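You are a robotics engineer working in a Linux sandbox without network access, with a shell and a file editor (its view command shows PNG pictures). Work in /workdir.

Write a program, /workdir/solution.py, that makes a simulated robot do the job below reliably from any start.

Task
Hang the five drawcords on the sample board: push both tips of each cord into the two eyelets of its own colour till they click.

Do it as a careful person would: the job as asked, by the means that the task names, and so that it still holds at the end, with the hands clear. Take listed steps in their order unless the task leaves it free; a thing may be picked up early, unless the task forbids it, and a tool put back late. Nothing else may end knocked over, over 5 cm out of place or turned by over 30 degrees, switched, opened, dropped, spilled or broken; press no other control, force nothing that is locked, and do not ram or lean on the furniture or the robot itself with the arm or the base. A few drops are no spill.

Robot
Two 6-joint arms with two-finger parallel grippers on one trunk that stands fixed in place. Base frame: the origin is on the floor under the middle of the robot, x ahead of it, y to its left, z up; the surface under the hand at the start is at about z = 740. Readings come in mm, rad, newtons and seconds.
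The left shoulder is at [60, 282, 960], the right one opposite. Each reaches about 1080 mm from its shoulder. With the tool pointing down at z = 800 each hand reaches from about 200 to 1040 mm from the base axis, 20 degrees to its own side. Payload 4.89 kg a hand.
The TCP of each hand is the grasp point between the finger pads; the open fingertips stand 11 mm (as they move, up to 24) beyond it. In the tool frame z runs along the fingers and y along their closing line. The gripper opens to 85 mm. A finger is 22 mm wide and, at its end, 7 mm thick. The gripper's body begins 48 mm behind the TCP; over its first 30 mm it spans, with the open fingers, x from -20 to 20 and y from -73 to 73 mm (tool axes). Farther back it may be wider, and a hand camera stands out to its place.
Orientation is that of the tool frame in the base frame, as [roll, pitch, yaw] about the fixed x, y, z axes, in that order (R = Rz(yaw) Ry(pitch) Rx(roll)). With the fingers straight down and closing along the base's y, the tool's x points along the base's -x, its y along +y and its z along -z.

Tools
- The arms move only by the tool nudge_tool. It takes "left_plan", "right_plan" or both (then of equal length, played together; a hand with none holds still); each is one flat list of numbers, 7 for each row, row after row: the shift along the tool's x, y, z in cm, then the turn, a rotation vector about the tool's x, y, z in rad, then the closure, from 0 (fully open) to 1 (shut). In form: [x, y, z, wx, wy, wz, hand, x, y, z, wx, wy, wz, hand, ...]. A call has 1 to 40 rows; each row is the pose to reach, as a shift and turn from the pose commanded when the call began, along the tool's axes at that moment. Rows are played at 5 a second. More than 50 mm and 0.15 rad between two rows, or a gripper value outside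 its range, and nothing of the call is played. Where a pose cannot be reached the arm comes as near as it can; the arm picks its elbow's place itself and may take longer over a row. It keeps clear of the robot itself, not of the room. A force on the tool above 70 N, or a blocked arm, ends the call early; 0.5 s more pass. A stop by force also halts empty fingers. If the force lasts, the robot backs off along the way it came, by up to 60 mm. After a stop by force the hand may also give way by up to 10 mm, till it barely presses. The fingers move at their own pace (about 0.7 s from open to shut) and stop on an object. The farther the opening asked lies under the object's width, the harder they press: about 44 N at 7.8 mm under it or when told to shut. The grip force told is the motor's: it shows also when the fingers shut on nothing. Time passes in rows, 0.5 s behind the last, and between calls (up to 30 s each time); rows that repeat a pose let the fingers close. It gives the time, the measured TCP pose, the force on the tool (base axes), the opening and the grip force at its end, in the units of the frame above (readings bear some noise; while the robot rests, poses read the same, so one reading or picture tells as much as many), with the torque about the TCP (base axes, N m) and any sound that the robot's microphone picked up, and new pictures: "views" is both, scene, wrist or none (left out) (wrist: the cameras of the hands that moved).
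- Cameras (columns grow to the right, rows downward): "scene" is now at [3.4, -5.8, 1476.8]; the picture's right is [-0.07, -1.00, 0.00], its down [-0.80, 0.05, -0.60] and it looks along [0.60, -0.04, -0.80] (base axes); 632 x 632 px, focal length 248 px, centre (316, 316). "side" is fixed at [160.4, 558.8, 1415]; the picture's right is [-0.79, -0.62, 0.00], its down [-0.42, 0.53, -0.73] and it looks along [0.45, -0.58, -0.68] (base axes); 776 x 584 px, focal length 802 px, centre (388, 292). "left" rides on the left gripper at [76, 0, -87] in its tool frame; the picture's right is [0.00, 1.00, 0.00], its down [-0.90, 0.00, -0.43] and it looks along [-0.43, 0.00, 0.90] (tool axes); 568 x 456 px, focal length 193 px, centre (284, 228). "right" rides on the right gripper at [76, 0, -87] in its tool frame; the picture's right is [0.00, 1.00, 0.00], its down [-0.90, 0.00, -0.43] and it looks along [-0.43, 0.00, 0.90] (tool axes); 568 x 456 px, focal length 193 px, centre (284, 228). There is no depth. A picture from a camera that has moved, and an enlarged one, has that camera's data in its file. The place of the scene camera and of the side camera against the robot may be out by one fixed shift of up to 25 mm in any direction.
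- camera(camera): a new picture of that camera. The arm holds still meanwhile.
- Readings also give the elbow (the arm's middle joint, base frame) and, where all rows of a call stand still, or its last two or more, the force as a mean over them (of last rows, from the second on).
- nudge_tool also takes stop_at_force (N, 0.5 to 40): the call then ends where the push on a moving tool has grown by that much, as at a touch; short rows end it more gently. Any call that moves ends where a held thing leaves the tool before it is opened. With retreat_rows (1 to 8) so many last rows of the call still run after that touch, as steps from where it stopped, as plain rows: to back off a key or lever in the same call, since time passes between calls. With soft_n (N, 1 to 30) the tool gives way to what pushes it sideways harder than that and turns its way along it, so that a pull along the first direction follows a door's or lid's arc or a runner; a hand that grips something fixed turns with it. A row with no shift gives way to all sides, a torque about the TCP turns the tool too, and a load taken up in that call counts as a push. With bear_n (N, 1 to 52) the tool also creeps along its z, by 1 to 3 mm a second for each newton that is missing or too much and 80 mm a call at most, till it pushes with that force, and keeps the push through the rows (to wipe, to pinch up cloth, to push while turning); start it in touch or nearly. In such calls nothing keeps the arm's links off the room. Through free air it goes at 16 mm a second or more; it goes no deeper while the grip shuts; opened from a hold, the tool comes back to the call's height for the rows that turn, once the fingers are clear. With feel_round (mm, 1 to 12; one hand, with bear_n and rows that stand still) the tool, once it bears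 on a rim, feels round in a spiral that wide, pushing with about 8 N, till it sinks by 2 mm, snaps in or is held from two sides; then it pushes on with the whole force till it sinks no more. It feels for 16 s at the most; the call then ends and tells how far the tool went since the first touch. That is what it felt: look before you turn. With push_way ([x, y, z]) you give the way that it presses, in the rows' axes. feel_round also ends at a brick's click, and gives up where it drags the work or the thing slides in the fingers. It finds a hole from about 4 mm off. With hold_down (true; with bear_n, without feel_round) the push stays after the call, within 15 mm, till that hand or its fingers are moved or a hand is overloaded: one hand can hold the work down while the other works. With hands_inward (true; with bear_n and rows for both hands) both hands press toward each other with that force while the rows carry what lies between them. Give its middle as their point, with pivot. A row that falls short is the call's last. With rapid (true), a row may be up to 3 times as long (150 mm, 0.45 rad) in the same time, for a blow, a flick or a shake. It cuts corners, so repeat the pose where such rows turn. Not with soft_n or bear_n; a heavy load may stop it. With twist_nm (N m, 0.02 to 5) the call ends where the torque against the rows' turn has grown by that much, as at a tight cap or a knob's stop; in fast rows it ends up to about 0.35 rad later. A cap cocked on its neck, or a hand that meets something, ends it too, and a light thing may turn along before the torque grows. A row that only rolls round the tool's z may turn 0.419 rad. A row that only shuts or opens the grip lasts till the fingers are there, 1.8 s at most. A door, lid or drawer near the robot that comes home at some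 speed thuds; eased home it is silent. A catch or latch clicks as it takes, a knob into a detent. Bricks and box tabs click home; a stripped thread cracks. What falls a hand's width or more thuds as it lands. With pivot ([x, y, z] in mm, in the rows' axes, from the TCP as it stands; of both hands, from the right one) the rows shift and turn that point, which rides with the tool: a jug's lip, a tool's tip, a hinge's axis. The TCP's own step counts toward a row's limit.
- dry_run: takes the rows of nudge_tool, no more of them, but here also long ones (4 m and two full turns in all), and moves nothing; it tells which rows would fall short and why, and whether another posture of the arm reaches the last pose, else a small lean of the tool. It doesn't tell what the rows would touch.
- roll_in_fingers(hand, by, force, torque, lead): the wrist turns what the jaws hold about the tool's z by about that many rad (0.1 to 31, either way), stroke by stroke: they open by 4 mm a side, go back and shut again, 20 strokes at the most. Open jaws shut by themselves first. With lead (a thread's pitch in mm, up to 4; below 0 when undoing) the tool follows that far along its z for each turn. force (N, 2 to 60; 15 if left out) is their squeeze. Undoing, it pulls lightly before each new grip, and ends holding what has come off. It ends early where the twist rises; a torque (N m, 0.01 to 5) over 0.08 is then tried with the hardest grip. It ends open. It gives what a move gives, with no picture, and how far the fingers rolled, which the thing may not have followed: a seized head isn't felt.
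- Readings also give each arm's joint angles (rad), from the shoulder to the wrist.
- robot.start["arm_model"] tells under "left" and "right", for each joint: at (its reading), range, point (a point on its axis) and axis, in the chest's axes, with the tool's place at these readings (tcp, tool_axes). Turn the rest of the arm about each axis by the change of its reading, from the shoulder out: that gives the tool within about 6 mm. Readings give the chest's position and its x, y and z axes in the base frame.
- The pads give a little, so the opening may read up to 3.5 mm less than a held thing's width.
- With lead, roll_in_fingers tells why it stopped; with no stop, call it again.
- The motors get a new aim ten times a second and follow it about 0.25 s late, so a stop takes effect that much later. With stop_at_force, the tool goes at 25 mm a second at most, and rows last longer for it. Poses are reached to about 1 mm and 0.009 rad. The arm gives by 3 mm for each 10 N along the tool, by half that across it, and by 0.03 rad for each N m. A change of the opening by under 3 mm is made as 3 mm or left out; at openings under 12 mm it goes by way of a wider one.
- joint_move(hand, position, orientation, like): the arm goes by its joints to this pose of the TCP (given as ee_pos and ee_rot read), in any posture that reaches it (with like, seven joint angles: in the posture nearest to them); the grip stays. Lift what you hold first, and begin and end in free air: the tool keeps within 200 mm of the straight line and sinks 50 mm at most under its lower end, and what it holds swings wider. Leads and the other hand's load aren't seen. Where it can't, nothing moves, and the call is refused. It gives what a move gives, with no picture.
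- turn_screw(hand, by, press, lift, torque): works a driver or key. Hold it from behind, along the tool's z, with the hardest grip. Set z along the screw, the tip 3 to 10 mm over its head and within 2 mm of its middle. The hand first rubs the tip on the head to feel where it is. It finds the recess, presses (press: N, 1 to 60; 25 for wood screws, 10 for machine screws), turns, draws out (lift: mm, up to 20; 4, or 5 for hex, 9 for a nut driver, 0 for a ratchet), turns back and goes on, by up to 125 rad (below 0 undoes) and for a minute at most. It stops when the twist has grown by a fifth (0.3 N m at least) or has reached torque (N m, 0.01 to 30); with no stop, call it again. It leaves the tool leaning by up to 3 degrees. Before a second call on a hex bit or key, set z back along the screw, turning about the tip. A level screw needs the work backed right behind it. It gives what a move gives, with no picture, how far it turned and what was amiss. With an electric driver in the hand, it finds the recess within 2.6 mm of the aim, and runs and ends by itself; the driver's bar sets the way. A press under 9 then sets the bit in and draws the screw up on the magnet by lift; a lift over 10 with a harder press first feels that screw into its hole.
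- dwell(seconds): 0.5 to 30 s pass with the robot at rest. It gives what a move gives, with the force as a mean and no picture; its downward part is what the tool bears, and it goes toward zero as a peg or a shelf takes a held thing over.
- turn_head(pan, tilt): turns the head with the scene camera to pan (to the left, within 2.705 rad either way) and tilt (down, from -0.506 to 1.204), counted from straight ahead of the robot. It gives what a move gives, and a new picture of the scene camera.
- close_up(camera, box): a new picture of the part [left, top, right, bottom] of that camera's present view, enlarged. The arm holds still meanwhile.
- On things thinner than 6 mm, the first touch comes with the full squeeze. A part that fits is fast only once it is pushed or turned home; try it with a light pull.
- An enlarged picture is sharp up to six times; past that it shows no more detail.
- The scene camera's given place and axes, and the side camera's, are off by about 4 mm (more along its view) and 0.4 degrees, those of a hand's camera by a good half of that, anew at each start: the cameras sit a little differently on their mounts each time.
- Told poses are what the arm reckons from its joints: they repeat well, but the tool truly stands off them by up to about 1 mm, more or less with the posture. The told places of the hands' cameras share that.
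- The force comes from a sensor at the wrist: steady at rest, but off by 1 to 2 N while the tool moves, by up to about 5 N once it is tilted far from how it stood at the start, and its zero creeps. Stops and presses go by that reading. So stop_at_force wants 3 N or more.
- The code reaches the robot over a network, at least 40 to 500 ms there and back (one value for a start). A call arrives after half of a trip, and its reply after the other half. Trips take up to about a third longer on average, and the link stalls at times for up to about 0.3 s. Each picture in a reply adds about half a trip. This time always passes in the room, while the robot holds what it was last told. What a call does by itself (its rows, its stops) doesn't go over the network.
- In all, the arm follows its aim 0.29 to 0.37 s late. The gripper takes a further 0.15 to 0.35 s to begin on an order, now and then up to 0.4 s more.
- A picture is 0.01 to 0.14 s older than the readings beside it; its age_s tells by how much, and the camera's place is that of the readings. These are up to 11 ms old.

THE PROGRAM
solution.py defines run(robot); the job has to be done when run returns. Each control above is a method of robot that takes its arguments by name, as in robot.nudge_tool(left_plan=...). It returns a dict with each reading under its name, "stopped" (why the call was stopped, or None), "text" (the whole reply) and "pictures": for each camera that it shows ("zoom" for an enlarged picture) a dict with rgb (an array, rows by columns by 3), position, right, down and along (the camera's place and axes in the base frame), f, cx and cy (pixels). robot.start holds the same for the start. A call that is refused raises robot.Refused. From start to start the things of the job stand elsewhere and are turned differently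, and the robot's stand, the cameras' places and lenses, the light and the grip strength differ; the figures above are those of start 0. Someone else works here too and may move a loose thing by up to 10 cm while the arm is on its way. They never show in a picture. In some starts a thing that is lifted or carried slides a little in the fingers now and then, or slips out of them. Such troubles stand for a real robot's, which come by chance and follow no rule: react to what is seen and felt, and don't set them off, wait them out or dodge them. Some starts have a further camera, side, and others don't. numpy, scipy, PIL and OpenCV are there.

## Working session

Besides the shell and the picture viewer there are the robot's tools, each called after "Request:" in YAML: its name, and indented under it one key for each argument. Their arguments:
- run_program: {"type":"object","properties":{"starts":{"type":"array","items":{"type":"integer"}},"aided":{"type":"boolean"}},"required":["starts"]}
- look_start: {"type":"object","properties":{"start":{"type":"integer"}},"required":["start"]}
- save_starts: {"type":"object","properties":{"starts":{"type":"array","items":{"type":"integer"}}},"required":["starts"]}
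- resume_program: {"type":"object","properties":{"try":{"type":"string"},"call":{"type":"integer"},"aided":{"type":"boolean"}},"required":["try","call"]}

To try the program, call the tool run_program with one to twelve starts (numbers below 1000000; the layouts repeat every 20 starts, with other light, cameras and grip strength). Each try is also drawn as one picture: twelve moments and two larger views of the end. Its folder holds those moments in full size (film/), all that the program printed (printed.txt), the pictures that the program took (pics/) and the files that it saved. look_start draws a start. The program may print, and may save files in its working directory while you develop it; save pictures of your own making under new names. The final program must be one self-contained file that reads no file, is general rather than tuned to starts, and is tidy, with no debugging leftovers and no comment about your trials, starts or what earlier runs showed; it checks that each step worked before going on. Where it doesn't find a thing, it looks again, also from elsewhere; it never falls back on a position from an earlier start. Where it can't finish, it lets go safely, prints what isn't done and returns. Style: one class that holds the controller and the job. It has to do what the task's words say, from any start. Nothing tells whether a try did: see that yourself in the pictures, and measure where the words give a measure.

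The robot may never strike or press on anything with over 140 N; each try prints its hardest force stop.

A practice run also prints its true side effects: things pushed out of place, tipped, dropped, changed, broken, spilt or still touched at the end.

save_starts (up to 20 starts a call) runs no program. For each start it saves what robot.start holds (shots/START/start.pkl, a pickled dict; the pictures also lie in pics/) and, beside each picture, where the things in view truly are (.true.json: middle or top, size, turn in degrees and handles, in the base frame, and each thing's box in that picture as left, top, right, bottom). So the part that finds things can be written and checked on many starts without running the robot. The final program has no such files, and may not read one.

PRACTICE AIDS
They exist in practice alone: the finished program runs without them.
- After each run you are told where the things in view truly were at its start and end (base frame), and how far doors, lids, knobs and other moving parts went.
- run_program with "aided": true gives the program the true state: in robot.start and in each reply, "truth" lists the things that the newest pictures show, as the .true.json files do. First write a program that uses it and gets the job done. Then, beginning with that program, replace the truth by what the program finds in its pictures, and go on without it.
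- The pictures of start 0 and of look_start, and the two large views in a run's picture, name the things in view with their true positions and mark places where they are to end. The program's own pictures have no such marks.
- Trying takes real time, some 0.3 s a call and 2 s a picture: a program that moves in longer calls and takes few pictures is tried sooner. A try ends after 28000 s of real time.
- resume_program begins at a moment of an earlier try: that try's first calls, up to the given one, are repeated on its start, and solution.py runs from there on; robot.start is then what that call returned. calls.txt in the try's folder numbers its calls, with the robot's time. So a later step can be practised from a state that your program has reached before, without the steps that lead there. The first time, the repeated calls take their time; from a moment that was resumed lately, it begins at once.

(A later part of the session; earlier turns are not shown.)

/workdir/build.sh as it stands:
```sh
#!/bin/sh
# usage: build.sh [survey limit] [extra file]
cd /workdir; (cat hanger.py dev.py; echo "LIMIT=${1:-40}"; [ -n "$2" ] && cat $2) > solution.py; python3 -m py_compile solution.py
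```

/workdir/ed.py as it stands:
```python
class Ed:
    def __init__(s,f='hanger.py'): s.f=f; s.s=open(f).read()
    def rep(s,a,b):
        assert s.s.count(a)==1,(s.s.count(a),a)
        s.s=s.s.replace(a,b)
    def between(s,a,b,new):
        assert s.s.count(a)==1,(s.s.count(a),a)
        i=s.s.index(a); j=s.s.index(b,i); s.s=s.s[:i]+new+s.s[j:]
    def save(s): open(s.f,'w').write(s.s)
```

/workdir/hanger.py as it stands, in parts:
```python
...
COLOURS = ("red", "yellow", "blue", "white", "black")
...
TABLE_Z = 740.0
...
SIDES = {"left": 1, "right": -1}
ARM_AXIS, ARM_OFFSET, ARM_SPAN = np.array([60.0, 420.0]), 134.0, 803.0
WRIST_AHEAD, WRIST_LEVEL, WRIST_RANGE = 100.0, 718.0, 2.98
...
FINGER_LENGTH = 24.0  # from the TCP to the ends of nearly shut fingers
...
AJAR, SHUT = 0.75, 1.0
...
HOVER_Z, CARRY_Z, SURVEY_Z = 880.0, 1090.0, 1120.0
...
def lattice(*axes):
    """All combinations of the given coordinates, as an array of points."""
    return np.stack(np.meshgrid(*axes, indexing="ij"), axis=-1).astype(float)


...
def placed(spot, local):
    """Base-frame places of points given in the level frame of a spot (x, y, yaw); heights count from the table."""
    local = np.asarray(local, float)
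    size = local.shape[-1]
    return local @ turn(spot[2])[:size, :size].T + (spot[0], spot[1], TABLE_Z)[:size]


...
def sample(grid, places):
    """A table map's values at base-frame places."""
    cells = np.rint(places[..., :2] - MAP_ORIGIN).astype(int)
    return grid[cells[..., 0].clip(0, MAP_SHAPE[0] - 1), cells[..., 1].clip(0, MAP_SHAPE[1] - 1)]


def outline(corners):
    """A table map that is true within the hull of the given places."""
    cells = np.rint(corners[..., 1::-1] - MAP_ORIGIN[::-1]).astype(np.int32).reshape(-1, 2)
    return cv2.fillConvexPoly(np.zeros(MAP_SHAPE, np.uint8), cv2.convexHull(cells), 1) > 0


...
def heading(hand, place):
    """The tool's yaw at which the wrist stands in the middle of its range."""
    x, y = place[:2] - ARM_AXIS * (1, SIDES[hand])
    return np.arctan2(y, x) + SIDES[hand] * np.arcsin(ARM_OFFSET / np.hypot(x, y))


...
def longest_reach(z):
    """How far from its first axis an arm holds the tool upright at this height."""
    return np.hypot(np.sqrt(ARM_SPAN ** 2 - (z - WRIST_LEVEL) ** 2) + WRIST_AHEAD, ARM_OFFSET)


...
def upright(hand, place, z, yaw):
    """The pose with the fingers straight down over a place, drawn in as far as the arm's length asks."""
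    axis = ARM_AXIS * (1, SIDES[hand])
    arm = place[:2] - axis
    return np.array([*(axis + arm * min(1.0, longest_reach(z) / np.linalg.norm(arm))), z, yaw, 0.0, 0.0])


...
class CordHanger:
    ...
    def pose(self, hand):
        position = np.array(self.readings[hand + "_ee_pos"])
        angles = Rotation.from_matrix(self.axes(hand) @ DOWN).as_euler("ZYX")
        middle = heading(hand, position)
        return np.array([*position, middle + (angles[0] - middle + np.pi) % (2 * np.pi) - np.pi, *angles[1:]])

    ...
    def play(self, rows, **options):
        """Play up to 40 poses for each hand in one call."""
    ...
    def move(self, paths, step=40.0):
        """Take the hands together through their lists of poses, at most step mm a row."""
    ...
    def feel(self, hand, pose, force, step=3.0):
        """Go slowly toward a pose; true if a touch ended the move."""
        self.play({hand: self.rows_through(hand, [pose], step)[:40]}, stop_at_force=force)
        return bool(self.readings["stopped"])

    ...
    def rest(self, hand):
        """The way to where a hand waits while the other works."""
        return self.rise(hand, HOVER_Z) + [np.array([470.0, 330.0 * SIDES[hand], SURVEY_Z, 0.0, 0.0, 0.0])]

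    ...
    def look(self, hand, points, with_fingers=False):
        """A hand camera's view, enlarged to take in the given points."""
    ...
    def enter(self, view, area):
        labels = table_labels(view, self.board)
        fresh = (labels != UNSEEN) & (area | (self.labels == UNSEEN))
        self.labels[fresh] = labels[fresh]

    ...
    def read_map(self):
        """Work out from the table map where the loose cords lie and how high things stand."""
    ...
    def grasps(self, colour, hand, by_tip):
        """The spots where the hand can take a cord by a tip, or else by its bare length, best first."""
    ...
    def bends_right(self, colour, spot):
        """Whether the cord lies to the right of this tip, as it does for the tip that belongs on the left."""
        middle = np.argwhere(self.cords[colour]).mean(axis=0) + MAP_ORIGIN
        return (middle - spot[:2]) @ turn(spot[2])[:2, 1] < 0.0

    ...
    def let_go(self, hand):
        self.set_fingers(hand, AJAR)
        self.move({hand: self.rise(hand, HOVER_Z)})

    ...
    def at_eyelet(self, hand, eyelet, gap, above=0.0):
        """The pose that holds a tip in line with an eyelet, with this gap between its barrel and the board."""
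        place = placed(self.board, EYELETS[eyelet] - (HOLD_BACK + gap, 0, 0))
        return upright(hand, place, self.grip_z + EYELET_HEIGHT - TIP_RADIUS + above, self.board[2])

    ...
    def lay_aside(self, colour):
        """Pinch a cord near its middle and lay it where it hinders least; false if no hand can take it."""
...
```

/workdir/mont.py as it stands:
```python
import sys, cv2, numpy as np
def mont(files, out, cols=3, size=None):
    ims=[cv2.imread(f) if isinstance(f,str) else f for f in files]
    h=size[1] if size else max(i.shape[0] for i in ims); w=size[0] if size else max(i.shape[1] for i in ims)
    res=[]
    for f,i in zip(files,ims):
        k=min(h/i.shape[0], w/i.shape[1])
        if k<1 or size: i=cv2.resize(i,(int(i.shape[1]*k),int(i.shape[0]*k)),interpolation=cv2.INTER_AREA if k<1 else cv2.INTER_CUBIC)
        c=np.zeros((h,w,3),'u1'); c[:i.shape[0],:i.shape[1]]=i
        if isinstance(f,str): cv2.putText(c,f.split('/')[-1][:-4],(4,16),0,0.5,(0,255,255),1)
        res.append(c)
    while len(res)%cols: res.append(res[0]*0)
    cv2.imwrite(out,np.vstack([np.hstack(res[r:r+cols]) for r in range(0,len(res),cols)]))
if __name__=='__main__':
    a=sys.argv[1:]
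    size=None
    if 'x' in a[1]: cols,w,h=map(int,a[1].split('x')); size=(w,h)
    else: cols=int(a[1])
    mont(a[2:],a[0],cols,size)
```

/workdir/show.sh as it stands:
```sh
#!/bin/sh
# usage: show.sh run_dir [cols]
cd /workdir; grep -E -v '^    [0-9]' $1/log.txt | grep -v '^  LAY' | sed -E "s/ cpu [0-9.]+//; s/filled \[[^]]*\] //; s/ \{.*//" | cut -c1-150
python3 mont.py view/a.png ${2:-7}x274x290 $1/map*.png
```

```bash
cd /workdir; ./show.sh runs/015_start11 4; tail -22 runs/015_start11/log.txt | head -8 | cut -c1-250; cp view/a.png view/b.png; ./show.sh runs/015_start15 4; python3 mont.py view/a.png 6x320x340 runs/015_start11/map*.png runs/015_start15/map*.png; python3 mont.py view/c.png 3x600x560 runs/015_start15/r0*.png
```

```text
BOARD [739.9   -9.22  -0.01] [0, 1, 2, 3, 4]
SURVEY 1 call 17 t 14.3 clicked 0 edge -501.0
  PICK left white [586.    1.    0.7] pinch target blue
SURVEY 2 call 37 t 47.5 clicked 0 edge -501.0
  PICK right black [ 455.  -149.     1.4] pinch target blue
SURVEY 3 call 57 t 81.0 clicked 0 edge -501.0
  PICK right blue [884.   -84.     0.35] pinch target blue
SURVEY 4 call 74 t 112.6 clicked 0 edge -501.0
[]
  PICK right blue [ 432.   -330.      0.87] pinch target blue
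SURVEY 5 call 90 t 142.3 clicked 0 edge -501.0
    69 110.7 l 14 [ 601.1   162.6  1120.     -0.01    0.25    0.  ] err [-0.44  0.48  0.  ] F [-0.4, -0.4, 0.0] w 21.5   
    69 110.7 r 14 [ 599.6  -177.2  1118.5    -0.01    0.26   -0.  ] err [ 1.33  0.67 -1.5 ] F [-1.5, 0.1, 1.0] w 21.5   
    72 112.6 l 3 [ 601.7   162.2  1120.3    -0.01   -0.1    -0.  ] err [0.16 0.08 0.3 ] F [-0.3, -0.6, 0.6] w 21.5   
    72 112.6 r 3 [ 599.   -178.6  1119.8    -0.02   -0.1     0.  ] err [ 0.73 -0.73 -0.2 ] F [1.1, -0.1, 0.3] w 21.5   
SURVEY 4 call 74 t 112.6 cpu 1.0 filled [] clicked 0 edge -501.0 {'red': 2396, 'yellow': 2045, 'blue': 2188, 'white': 1954, 'black': 1663}
[]
  PICK right blue [ 432.   -330.      0.87] pinch target blue
    75 117.2 l 11 [ 469.9  329.4 1119.5    0.    -0.    -0. ] err [-0.1 -0.6 -0.5] F [-0.8, -1.1, 0.6] w 21.5   
BOARD [689.59  -6.99  -0.01] [0, 1, 2, 3, 4]
SURVEY 1 call 17 t 15.8 clicked 0 edge -502.0
  PICK right blue [445.  -95.    1.4] pinch target white
SURVEY 2 call 37 t 50.9 clicked 0 edge -502.0
  PICK right black [ 487.   -182.      1.05] pinch target white
SURVEY 3 call 57 t 86.4 clicked 0 edge -502.0
  PICK right white [ 913. -123.   -0.] pinch target white
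SURVEY 4 call 74 t 119.3 clicked 0 edge -502.0
[('right', array([ 416.64, -338.94,    0.83]))]
  PICK right white [ 416.64 -338.94    0.83] tip target white
  SETBACK the white cord can't be taken where it was seen
SURVEY 5 call 84 t 131.4 clicked 0 edge -502.0
[('right', array([ 416.84, -338.67,    0.82]))]
  PICK right white [ 416.84 -338.67    0.82] tip target white
  SETBACK the white cord can't be taken where it was seen
SURVEY 6 call 94 t 142.9 clicked 0 edge -502.0
[]
  PICK right white [ 370.   -243.      0.17] pinch target white
  SETBACK again
SURVEY 7 call 113 t 177.8 clicked 0 edge -502.0
[('right', array([ 466.14, -279.65,    1.9 ]))]
  PICK right white [ 466.14 -279.65    1.9 ] tip target white
  PLUG right 7 False t 27.7 seat None
  SETBACK the tip did not click into its eyelet
SURVEY 8 call 140 t 244.8 clicked 0 edge -502.0
```

View /workdir/view/a.png

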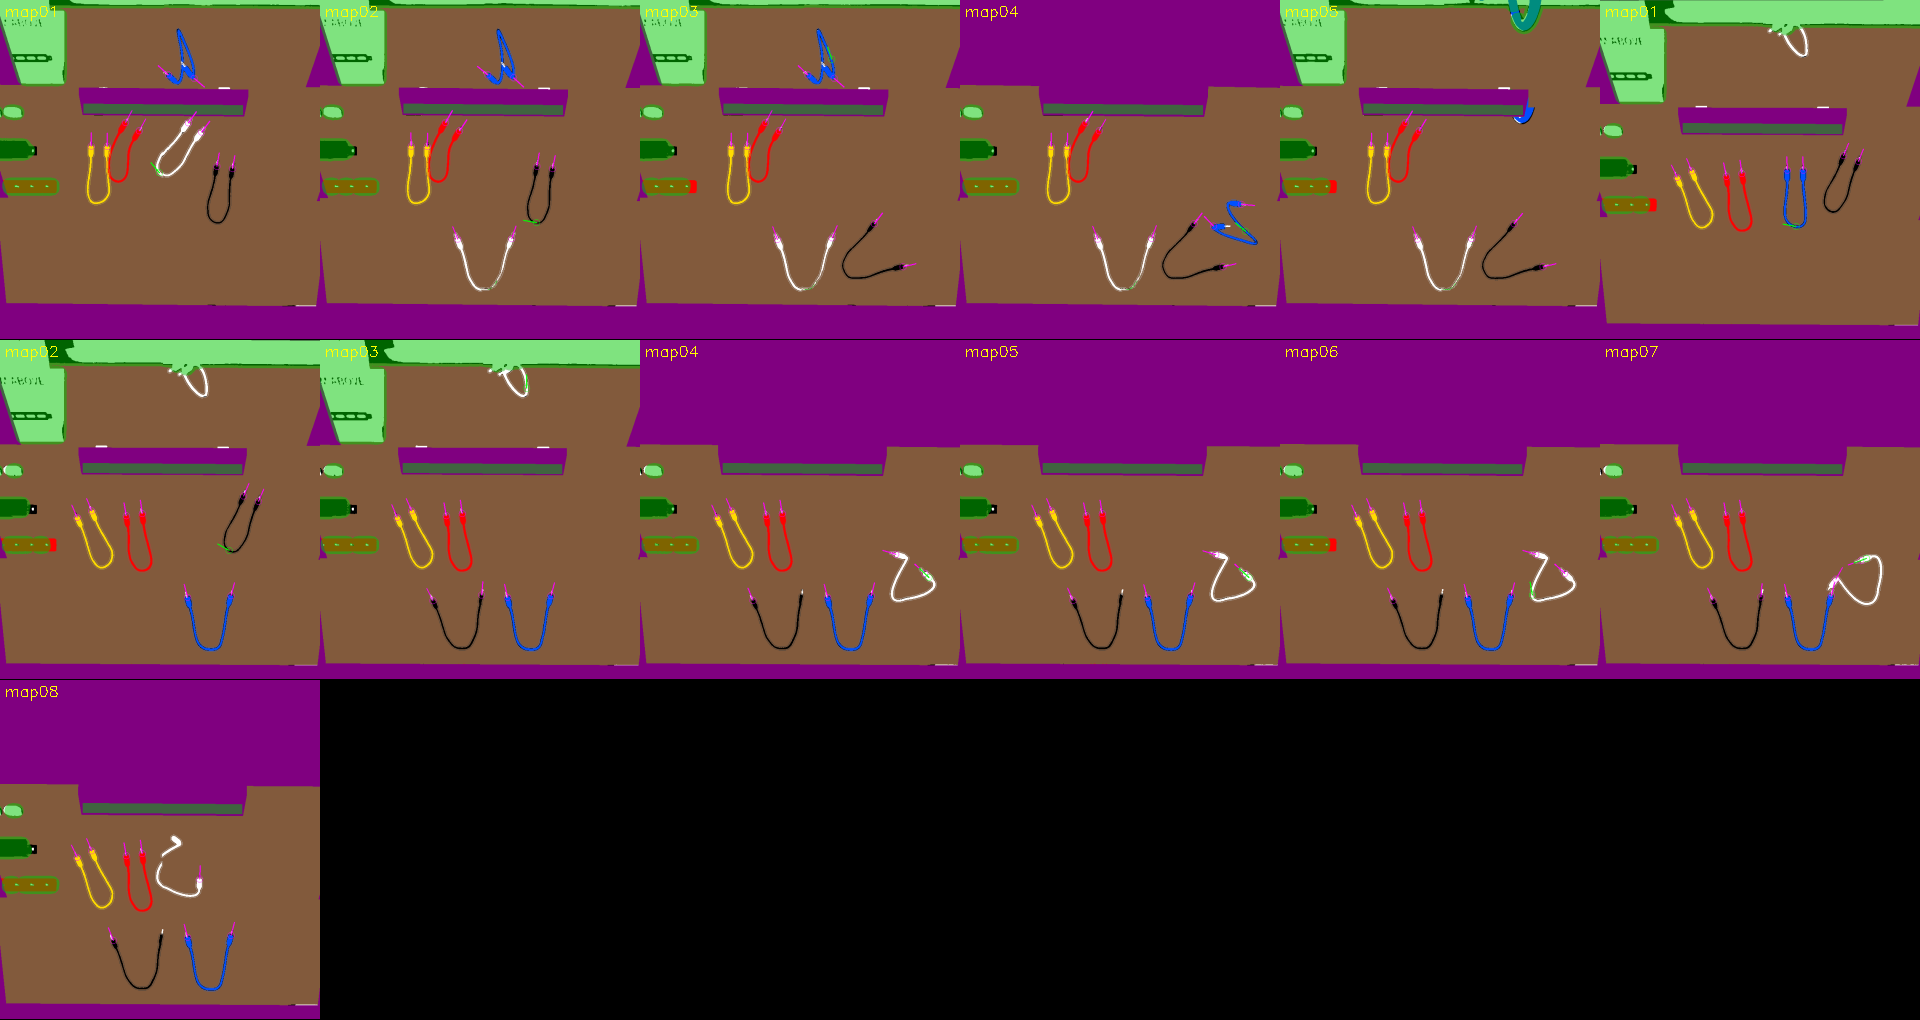

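View /workdir/view/c.png

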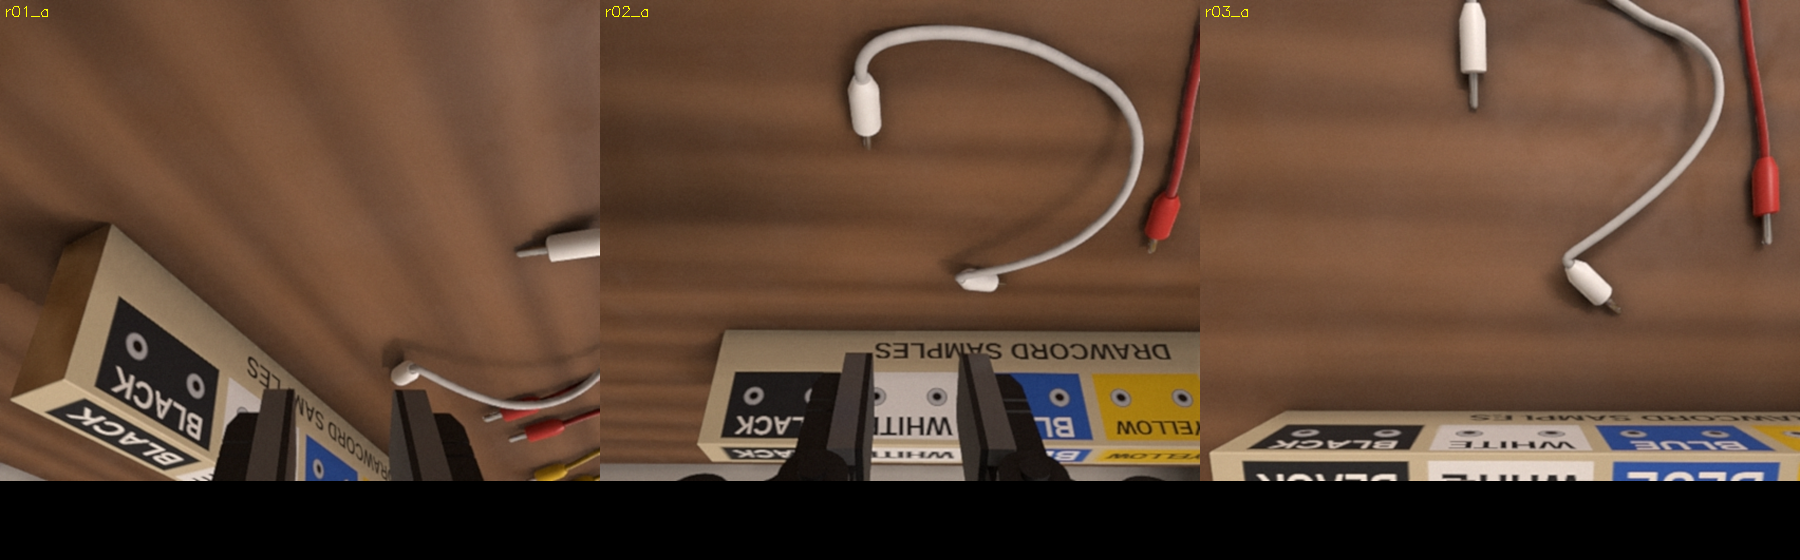

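```bash
cd /workdir; grep -A14 "PICK right blue \[ 432" runs/015_start11/log.txt | cut -c1-230; grep -A32 "PICK right white \[ 466" runs/015_start15/log.txt | cut -c1-250
```

```text
  PICK right blue [ 432.   -330.      0.87] pinch target blue
    75 117.2 l 11 [ 469.9  329.4 1119.5    0.    -0.    -0. ] err [-0.1 -0.6 -0.5] F [-0.8, -1.1, 0.6] w 21.5   
    75 117.2 r 11 [ 431.4  -330.2   880.1     0.87    0.     -0.  ] err [-0.6 -0.2  0.1] F [0.1, -0.3, 0.9] w 21.5   
    77 119.4 r 5 [ 449.1 -316.9  784.8    0.7   -0.     0. ] err [0.1 0.1 0.8] F [0.2, 0.1, 0.4] w 21.5   
    78 121.8 r 9 [ 449.3 -317.2  763.8    0.7    0.    -0. ] err [ 0.3 -0.2  5.8] F [0.5, -0.1, 0.8] w 21.5 {'stop_at_force': 4.0}  9 (right hand): the force on the tool changed by as muc 
    79 122.6 r 1 [ 449.2 -317.   764.7    0.7   -0.     0. ] err [ 0.2  0.  -0.1] F [0.2, -0.5, 0.3] w 21.5   
    80 124.1 r 1 [ 449.2 -317.1  764.7    0.7   -0.     0. ] err [ 0.  -0.1  0. ] F [-0.3, -0.6, 0.4] w 3.7   
  LAY [564.09 -92.53 779.8    3.13   0.     0.  ] 4.7
    81 132.0 r 40 [ 557.4  -326.5  1090.      2.98   -0.      0.01] err [ -4.4    4.02 112.16] F [-0.3, -1.3, 0.5] w 3.7   
    82 138.0 l 26 [ 601.6   161.9  1119.8    -0.01    0.25   -0.  ] err [ 0.06 -0.22 -0.2 ] F [-0.8, -0.9, 0.9] w 21.5   
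    82 138.0 r 26 [ 597.9  -178.2  1119.5    -0.01    0.25    0.01] err [-0.37 -0.33 -0.5 ] F [-0.5, 0.0, 1.0] w 3.7   
    85 140.0 l 3 [ 601.5   162.5  1119.8    -0.01   -0.09    0.  ] err [-0.04  0.38 -0.2 ] F [-0.5, -0.9, 0.1] w 21.5   
    85 140.0 r 3 [ 598.2  -177.9  1120.8    -0.01   -0.1    -0.01] err [-0.07 -0.03  0.8 ] F [-0.3, -0.3, -0.4] w 3.7   
    88 142.3 l 4 [ 721.5   160.7  1121.2    -0.01   -0.35    0.  ] err [-0.04 -0.26  1.2 ] F [-1.4, 0.2, 1.3] w 21.5   
    88 142.3 r 4 [ 718.6  -178.8  1119.8    -0.01   -0.35    0.  ] err [ 0.34  0.22 -0.2 ] F [1.2, -0.9, -1.7] w 3.7   
  PICK right white [ 466.14 -279.65    1.9 ] tip target white
    114 184.1 l 19 [ 470.1   330.4  1120.3    -0.01    0.     -0.  ] err [0.1 0.4 0.3] F [0.8, -0.6, 0.5] w 21.1   
    114 184.1 r 19 [ 466.8  -280.3   880.      1.9     0.01   -0.  ] err [ 0.66 -0.65  0.  ] F [1.1, 0.1, 0.8] w 20.8   
    116 186.3 r 4 [ 468.   -280.2   783.4     1.89   -0.     -0.  ] err [ 0.75  0.75 -0.6 ] F [1.2, 0.2, 1.2] w 20.8   
    117 188.8 r 9 [ 467.7  -280.9   763.9     1.89   -0.     -0.  ] err [0.45 0.05 5.9 ] F [1.8, 0.7, 2.0] w 20.8 {'stop_at_force': 4.0}  9 (right hand): the force on the tool changed by as muc 
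    118 189.8 r 1 [ 466.6  -280.9   765.2     1.89   -0.      0.  ] err [-0.65  0.05  0.3 ] F [1.2, 0.7, 0.6] w 20.8   
    119 191.2 r 1 [ 466.6  -280.9   765.2     1.89   -0.      0.  ] err [0. 0. 0.] F [1.3, 0.5, 0.8] w 11.6   
  LAY [ 647.01 -106.74  810.9    -0.01    0.      0.  ] 2.94
    120 198.8 r 34 [ 372.4  -48.9 1009.9   -0.     0.    -0. ] err [-0.52  0.62 -1.  ] F [1.6, -0.2, 1.1] w 11.6   
    121 202.4 r 14 [ 647.6 -107.1  811.1   -0.     0.    -0. ] err [ 0.59 -0.36  0.2 ] F [-0.1, -0.4, 0.9] w 11.6   
    122 203.5 r 1 [ 653.8  -107.6   811.3    -0.01    0.      0.  ] err [-0.21 -0.82  0.4 ] F [0.2, 0.4, 0.1] w 11.6   
    123 205.6 r 13 [ 662.1  -106.9   811.     -0.01    0.01   -0.01] err [-28.91   0.1    0.1 ] F [-1.2, 0.1, 0.3] w 11.6 {'stop_at_force': 22.0}  7 (right hand): the force on the tool changed by as muc 
    124 206.8 r 2 [ 654.4  -106.5   810.5    -0.     -0.01    0.  ] err [ 0.39  0.28 -0.4 ] F [1.4, -0.1, 0.4] w 11.6   
    125 216.9 r 3 [ 665.8  -107.1   814.3    -0.01   -0.     -0.01] err [11.4 -0.6  3.8] F [-1.2, -0.2, 0.7] w 11.6 {'bear_n': 8.0, 'feel_round': 4.0, 'push_way': [-1.0, 0.0, 0.0]}  3 (right hand): it sank and bears again, or is held fro ['the right 
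    126 218.5 r 9 [ 666.2  -107.2   814.3    -0.01    0.     -0.01] err [-24.81   0.05   0.  ] F [-0.4, -0.8, -0.5] w 11.6 {'stop_at_force': 22.0}  5 (right hand): the force on the tool changed by as muc 
    127 219.7 r 2 [ 655.1 -106.3  811.1   -0.    -0.     0. ] err [1.09 0.48 0.2 ] F [1.2, 0.1, 0.7] w 11.6   
    128 228.5 r 3 [ 666.1  -107.9   814.8     0.01    0.02   -0.  ] err [11.  -1.6  3.7] F [0.5, 1.2, 0.5] w 11.6 {'bear_n': 8.0, 'feel_round': 9.0, 'push_way': [-1.0, 0.0, 0.0]}  3 (right hand): it sank and bears again, or is held fro ['the right to
    129 230.1 r 9 [ 666.6  -107.6   814.8    -0.      0.02   -0.01] err [-24.41   0.44   0.  ] F [-1.0, -0.1, 1.0] w 11.6 {'stop_at_force': 22.0}  5 (right hand): the force on the tool changed by as muc 
  PLUG right 7 False t 27.7 seat None
  SETBACK the tip did not click into its eyelet
    130 231.1 l 1 [ 470.    330.4  1120.4    -0.01    0.     -0.  ] err [-0.1 -0.1  0.1] F [0.2, -0.4, 0.1] w 21.1   
    131 234.8 r 14 [ 504.9  -106.1   789.6    -0.01   -0.      0.  ] err [ 0.89  0.46 -0.3 ] F [1.2, 1.3, 1.5] w 11.6   
    132 237.4 r 9 [ 504.   -106.2   765.4     0.01   -0.     -0.  ] err [-0.01  0.36  0.5 ] F [1.4, 0.6, 1.4] w 11.6 {'stop_at_force': 4.0}  
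    133 238.8 r 1 [ 504.   -106.    764.2     0.01   -0.     -0.  ] err [ 0.   0.2 -1.2] F [1.0, 0.1, 1.2] w 21.1   
    134 240.4 r 4 [ 503.9  -106.9   880.6     0.01   -0.      0.  ] err [-0.1 -0.9  0.6] F [0.9, 0.1, 1.0] w 21.1   
    135 242.6 l 7 [ 550.9   164.2  1119.7    -0.01    0.25    0.  ] err [ 0.32  0.38 -0.3 ] F [0.9, 0.0, 0.4] w 21.1   
    135 242.6 r 7 [ 548.8  -177.   1119.5    -0.01    0.25    0.  ] err [ 0.19 -0.83 -0.5 ] F [1.7, 0.9, 0.2] w 21.1   
    138 244.8 l 3 [ 549.6   163.6  1120.8    -0.01   -0.1    -0.  ] err [-0.98 -0.22  0.8 ] F [0.9, 0.3, 0.1] w 21.1   
    138 244.8 r 3 [ 548.3  -175.8  1120.4    -0.01   -0.1    -0.  ] err [-0.31  0.37  0.4 ] F [1.1, 0.3, 0.6] w 21.1   
SURVEY 8 call 140 t 244.8 cpu 1.0 filled [] clicked 0 edge -502.0 {'red': 2362, 'yellow': 2106, 'blue': 2108, 'white': 2099, 'black': 1626}
    141 249.0 l 10 [ 470.1  329.4 1119.5   -0.    -0.     0. ] err [ 0.1 -0.6 -0.5] F [0.2, -0.7, 0.4] w 21.1   
    141 249.0 r 10 [ 559.2  -236.8   899.7     1.05   -0.5     0.  ] err [ 0.07 -0.11 -0.3 ] F [1.5, -0.2, 0.2] w 21.1   
    143 251.9 l 9 [ 470.3   330.3  1120.5    -0.      0.01    0.  ] err [0.3 0.3 0.5] F [1.0, -0.1, -0.2] w 21.1   
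```

```bash
cd /workdir; python3 - <<'E'
from ed import Ed
e=Ed()
e.between('def upright(hand','def tool_axes','''def upright(hand, place, z, yaw):
    """The pose with the fingers straight down over a place, or as near to it as the arm's length and wrist allow."""
    axis = ARM_AXIS * (1, SIDES[hand])
    arm = place[:2] - axis
    place = axis + arm * min(1.0, longest_reach(z) / np.linalg.norm(arm))
    middle = heading(hand, place)
    return np.array([*place, z, np.clip(yaw, middle - WRIST_RANGE, middle + WRIST_RANGE), 0.0, 0.0])


''')
e.between('''        for first in range(0, length, 40):''','    def feel(','''        for first in range(0, length, 40):
            part = {hand: poses[first:first + 40] for hand, poses in rows.items()}
            self.play(part)
            if self.readings["stopped"]:
                raise RuntimeError(f"a move was stopped: {self.readings['stopped']}")
            if any(np.linalg.norm(self.pose(hand)[:3] - poses[-1][:3]) > 12.0 for hand, poses in part.items()):
                raise RuntimeError("a hand fell short of where it was sent")

''')
e.between('    def pick(self','        self.move({hand: [upright(hand, spot, z, spot[2]) for z in (HOVER_Z - 10.0','''    def aim(self, hand, colour, spot, by_tip):
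        """Hover over a spot and look from near by, till the hand stands over a place where it can take the cord."""
        self.move({other(hand): self.rest(other(hand)),
                   hand: [upright(hand, spot, z, spot[2]) for z in (HOVER_Z + 100.0, HOVER_Z)]})
        for _ in range(3):
            window = placed(spot, lattice([-90, 40], [-75, 75], [0.0]))
            area = outline(window)
            self.enter(self.look(hand, window), area)
            self.read_map()
            self.cords[colour] = np.where(area, self.labels == colour, self.cords.get(colour, False))
            spots = [seen for seen in self.grasps(colour, hand, by_tip) if sample(area, seen)
                     and np.linalg.norm(seen[:2] - spot[:2]) < 50.0 and abs(seen[2] - spot[2]) < 1.2]
            if not spots:
                break
            for seen in spots:
                if np.linalg.norm(seen[:2] - spot[:2]) < 12.0 and abs(seen[2] - spot[2]) < 0.3:
                    return seen
            spot = spots[0]
            self.move({hand: [upright(hand, spot, HOVER_Z, spot[2])]})
        raise RuntimeError(f"the {COLOURS[colour]} cord can't be taken where it was seen")

    def pick(self, hand, colour, spot, by_tip):
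        """Take a cord at about this spot, by a tip's barrel or else by its bare length."""
        self.closure[hand] = AJAR
        self.misses.append(spot)
        spot, level = self.aim(hand, colour, spot, by_tip), TABLE_Z + FINGER_LENGTH
''')
e.rep('''def turn(yaw):''','''def other(hand):
    return "left" if hand == "right" else "right"


def turn(yaw):''')
e.rep('''        other = next(name for name in SIDES if name != hand)
        self.closure[hand] = AJAR
        self.grip_z''','''        self.closure[hand] = AJAR
        self.grip_z''')
e.rep('''        self.move({other: self.rest(other), hand: [self.at_eyelet(hand, eyelet, 1.0, above) for above in (150.0, 35.0)]})''','''        self.move({other(hand): self.rest(other(hand)),
                   hand: [self.at_eyelet(hand, eyelet, 1.0, above) for above in (150.0, 35.0)]})''')
e.s=e.s.replace('def other(hand)','def partner(hand)').replace('other(hand)','partner(hand)')
e.rep('''        if not (grasps and self.bends_right(colour, grasps[0][1])) and self.lay_aside(colour):
            return True
''','''        handy = grasps and (self.bends_right(colour, grasps[0][1]) or colour == self.last_laid)
        if not handy and self.lay_aside(colour):
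            return True
''')
e.rep('''        self.let_go(hand)
        return True

    # The job''','''        self.let_go(hand)
        self.last_laid = colour
        return True

    # The job''')
e.rep('''        self.target = None

''','''        self.target = None  # the colour that is being hung
        self.last_laid = None  # the colour that was last laid aside

''')
e.save()
E
./build.sh 32; grep -n "partner" hanger.py
```

```text
44:def partner(hand):
641:        self.move({partner(hand): self.rest(partner(hand)),
759:        self.move({partner(hand): self.rest(partner(hand)),
```

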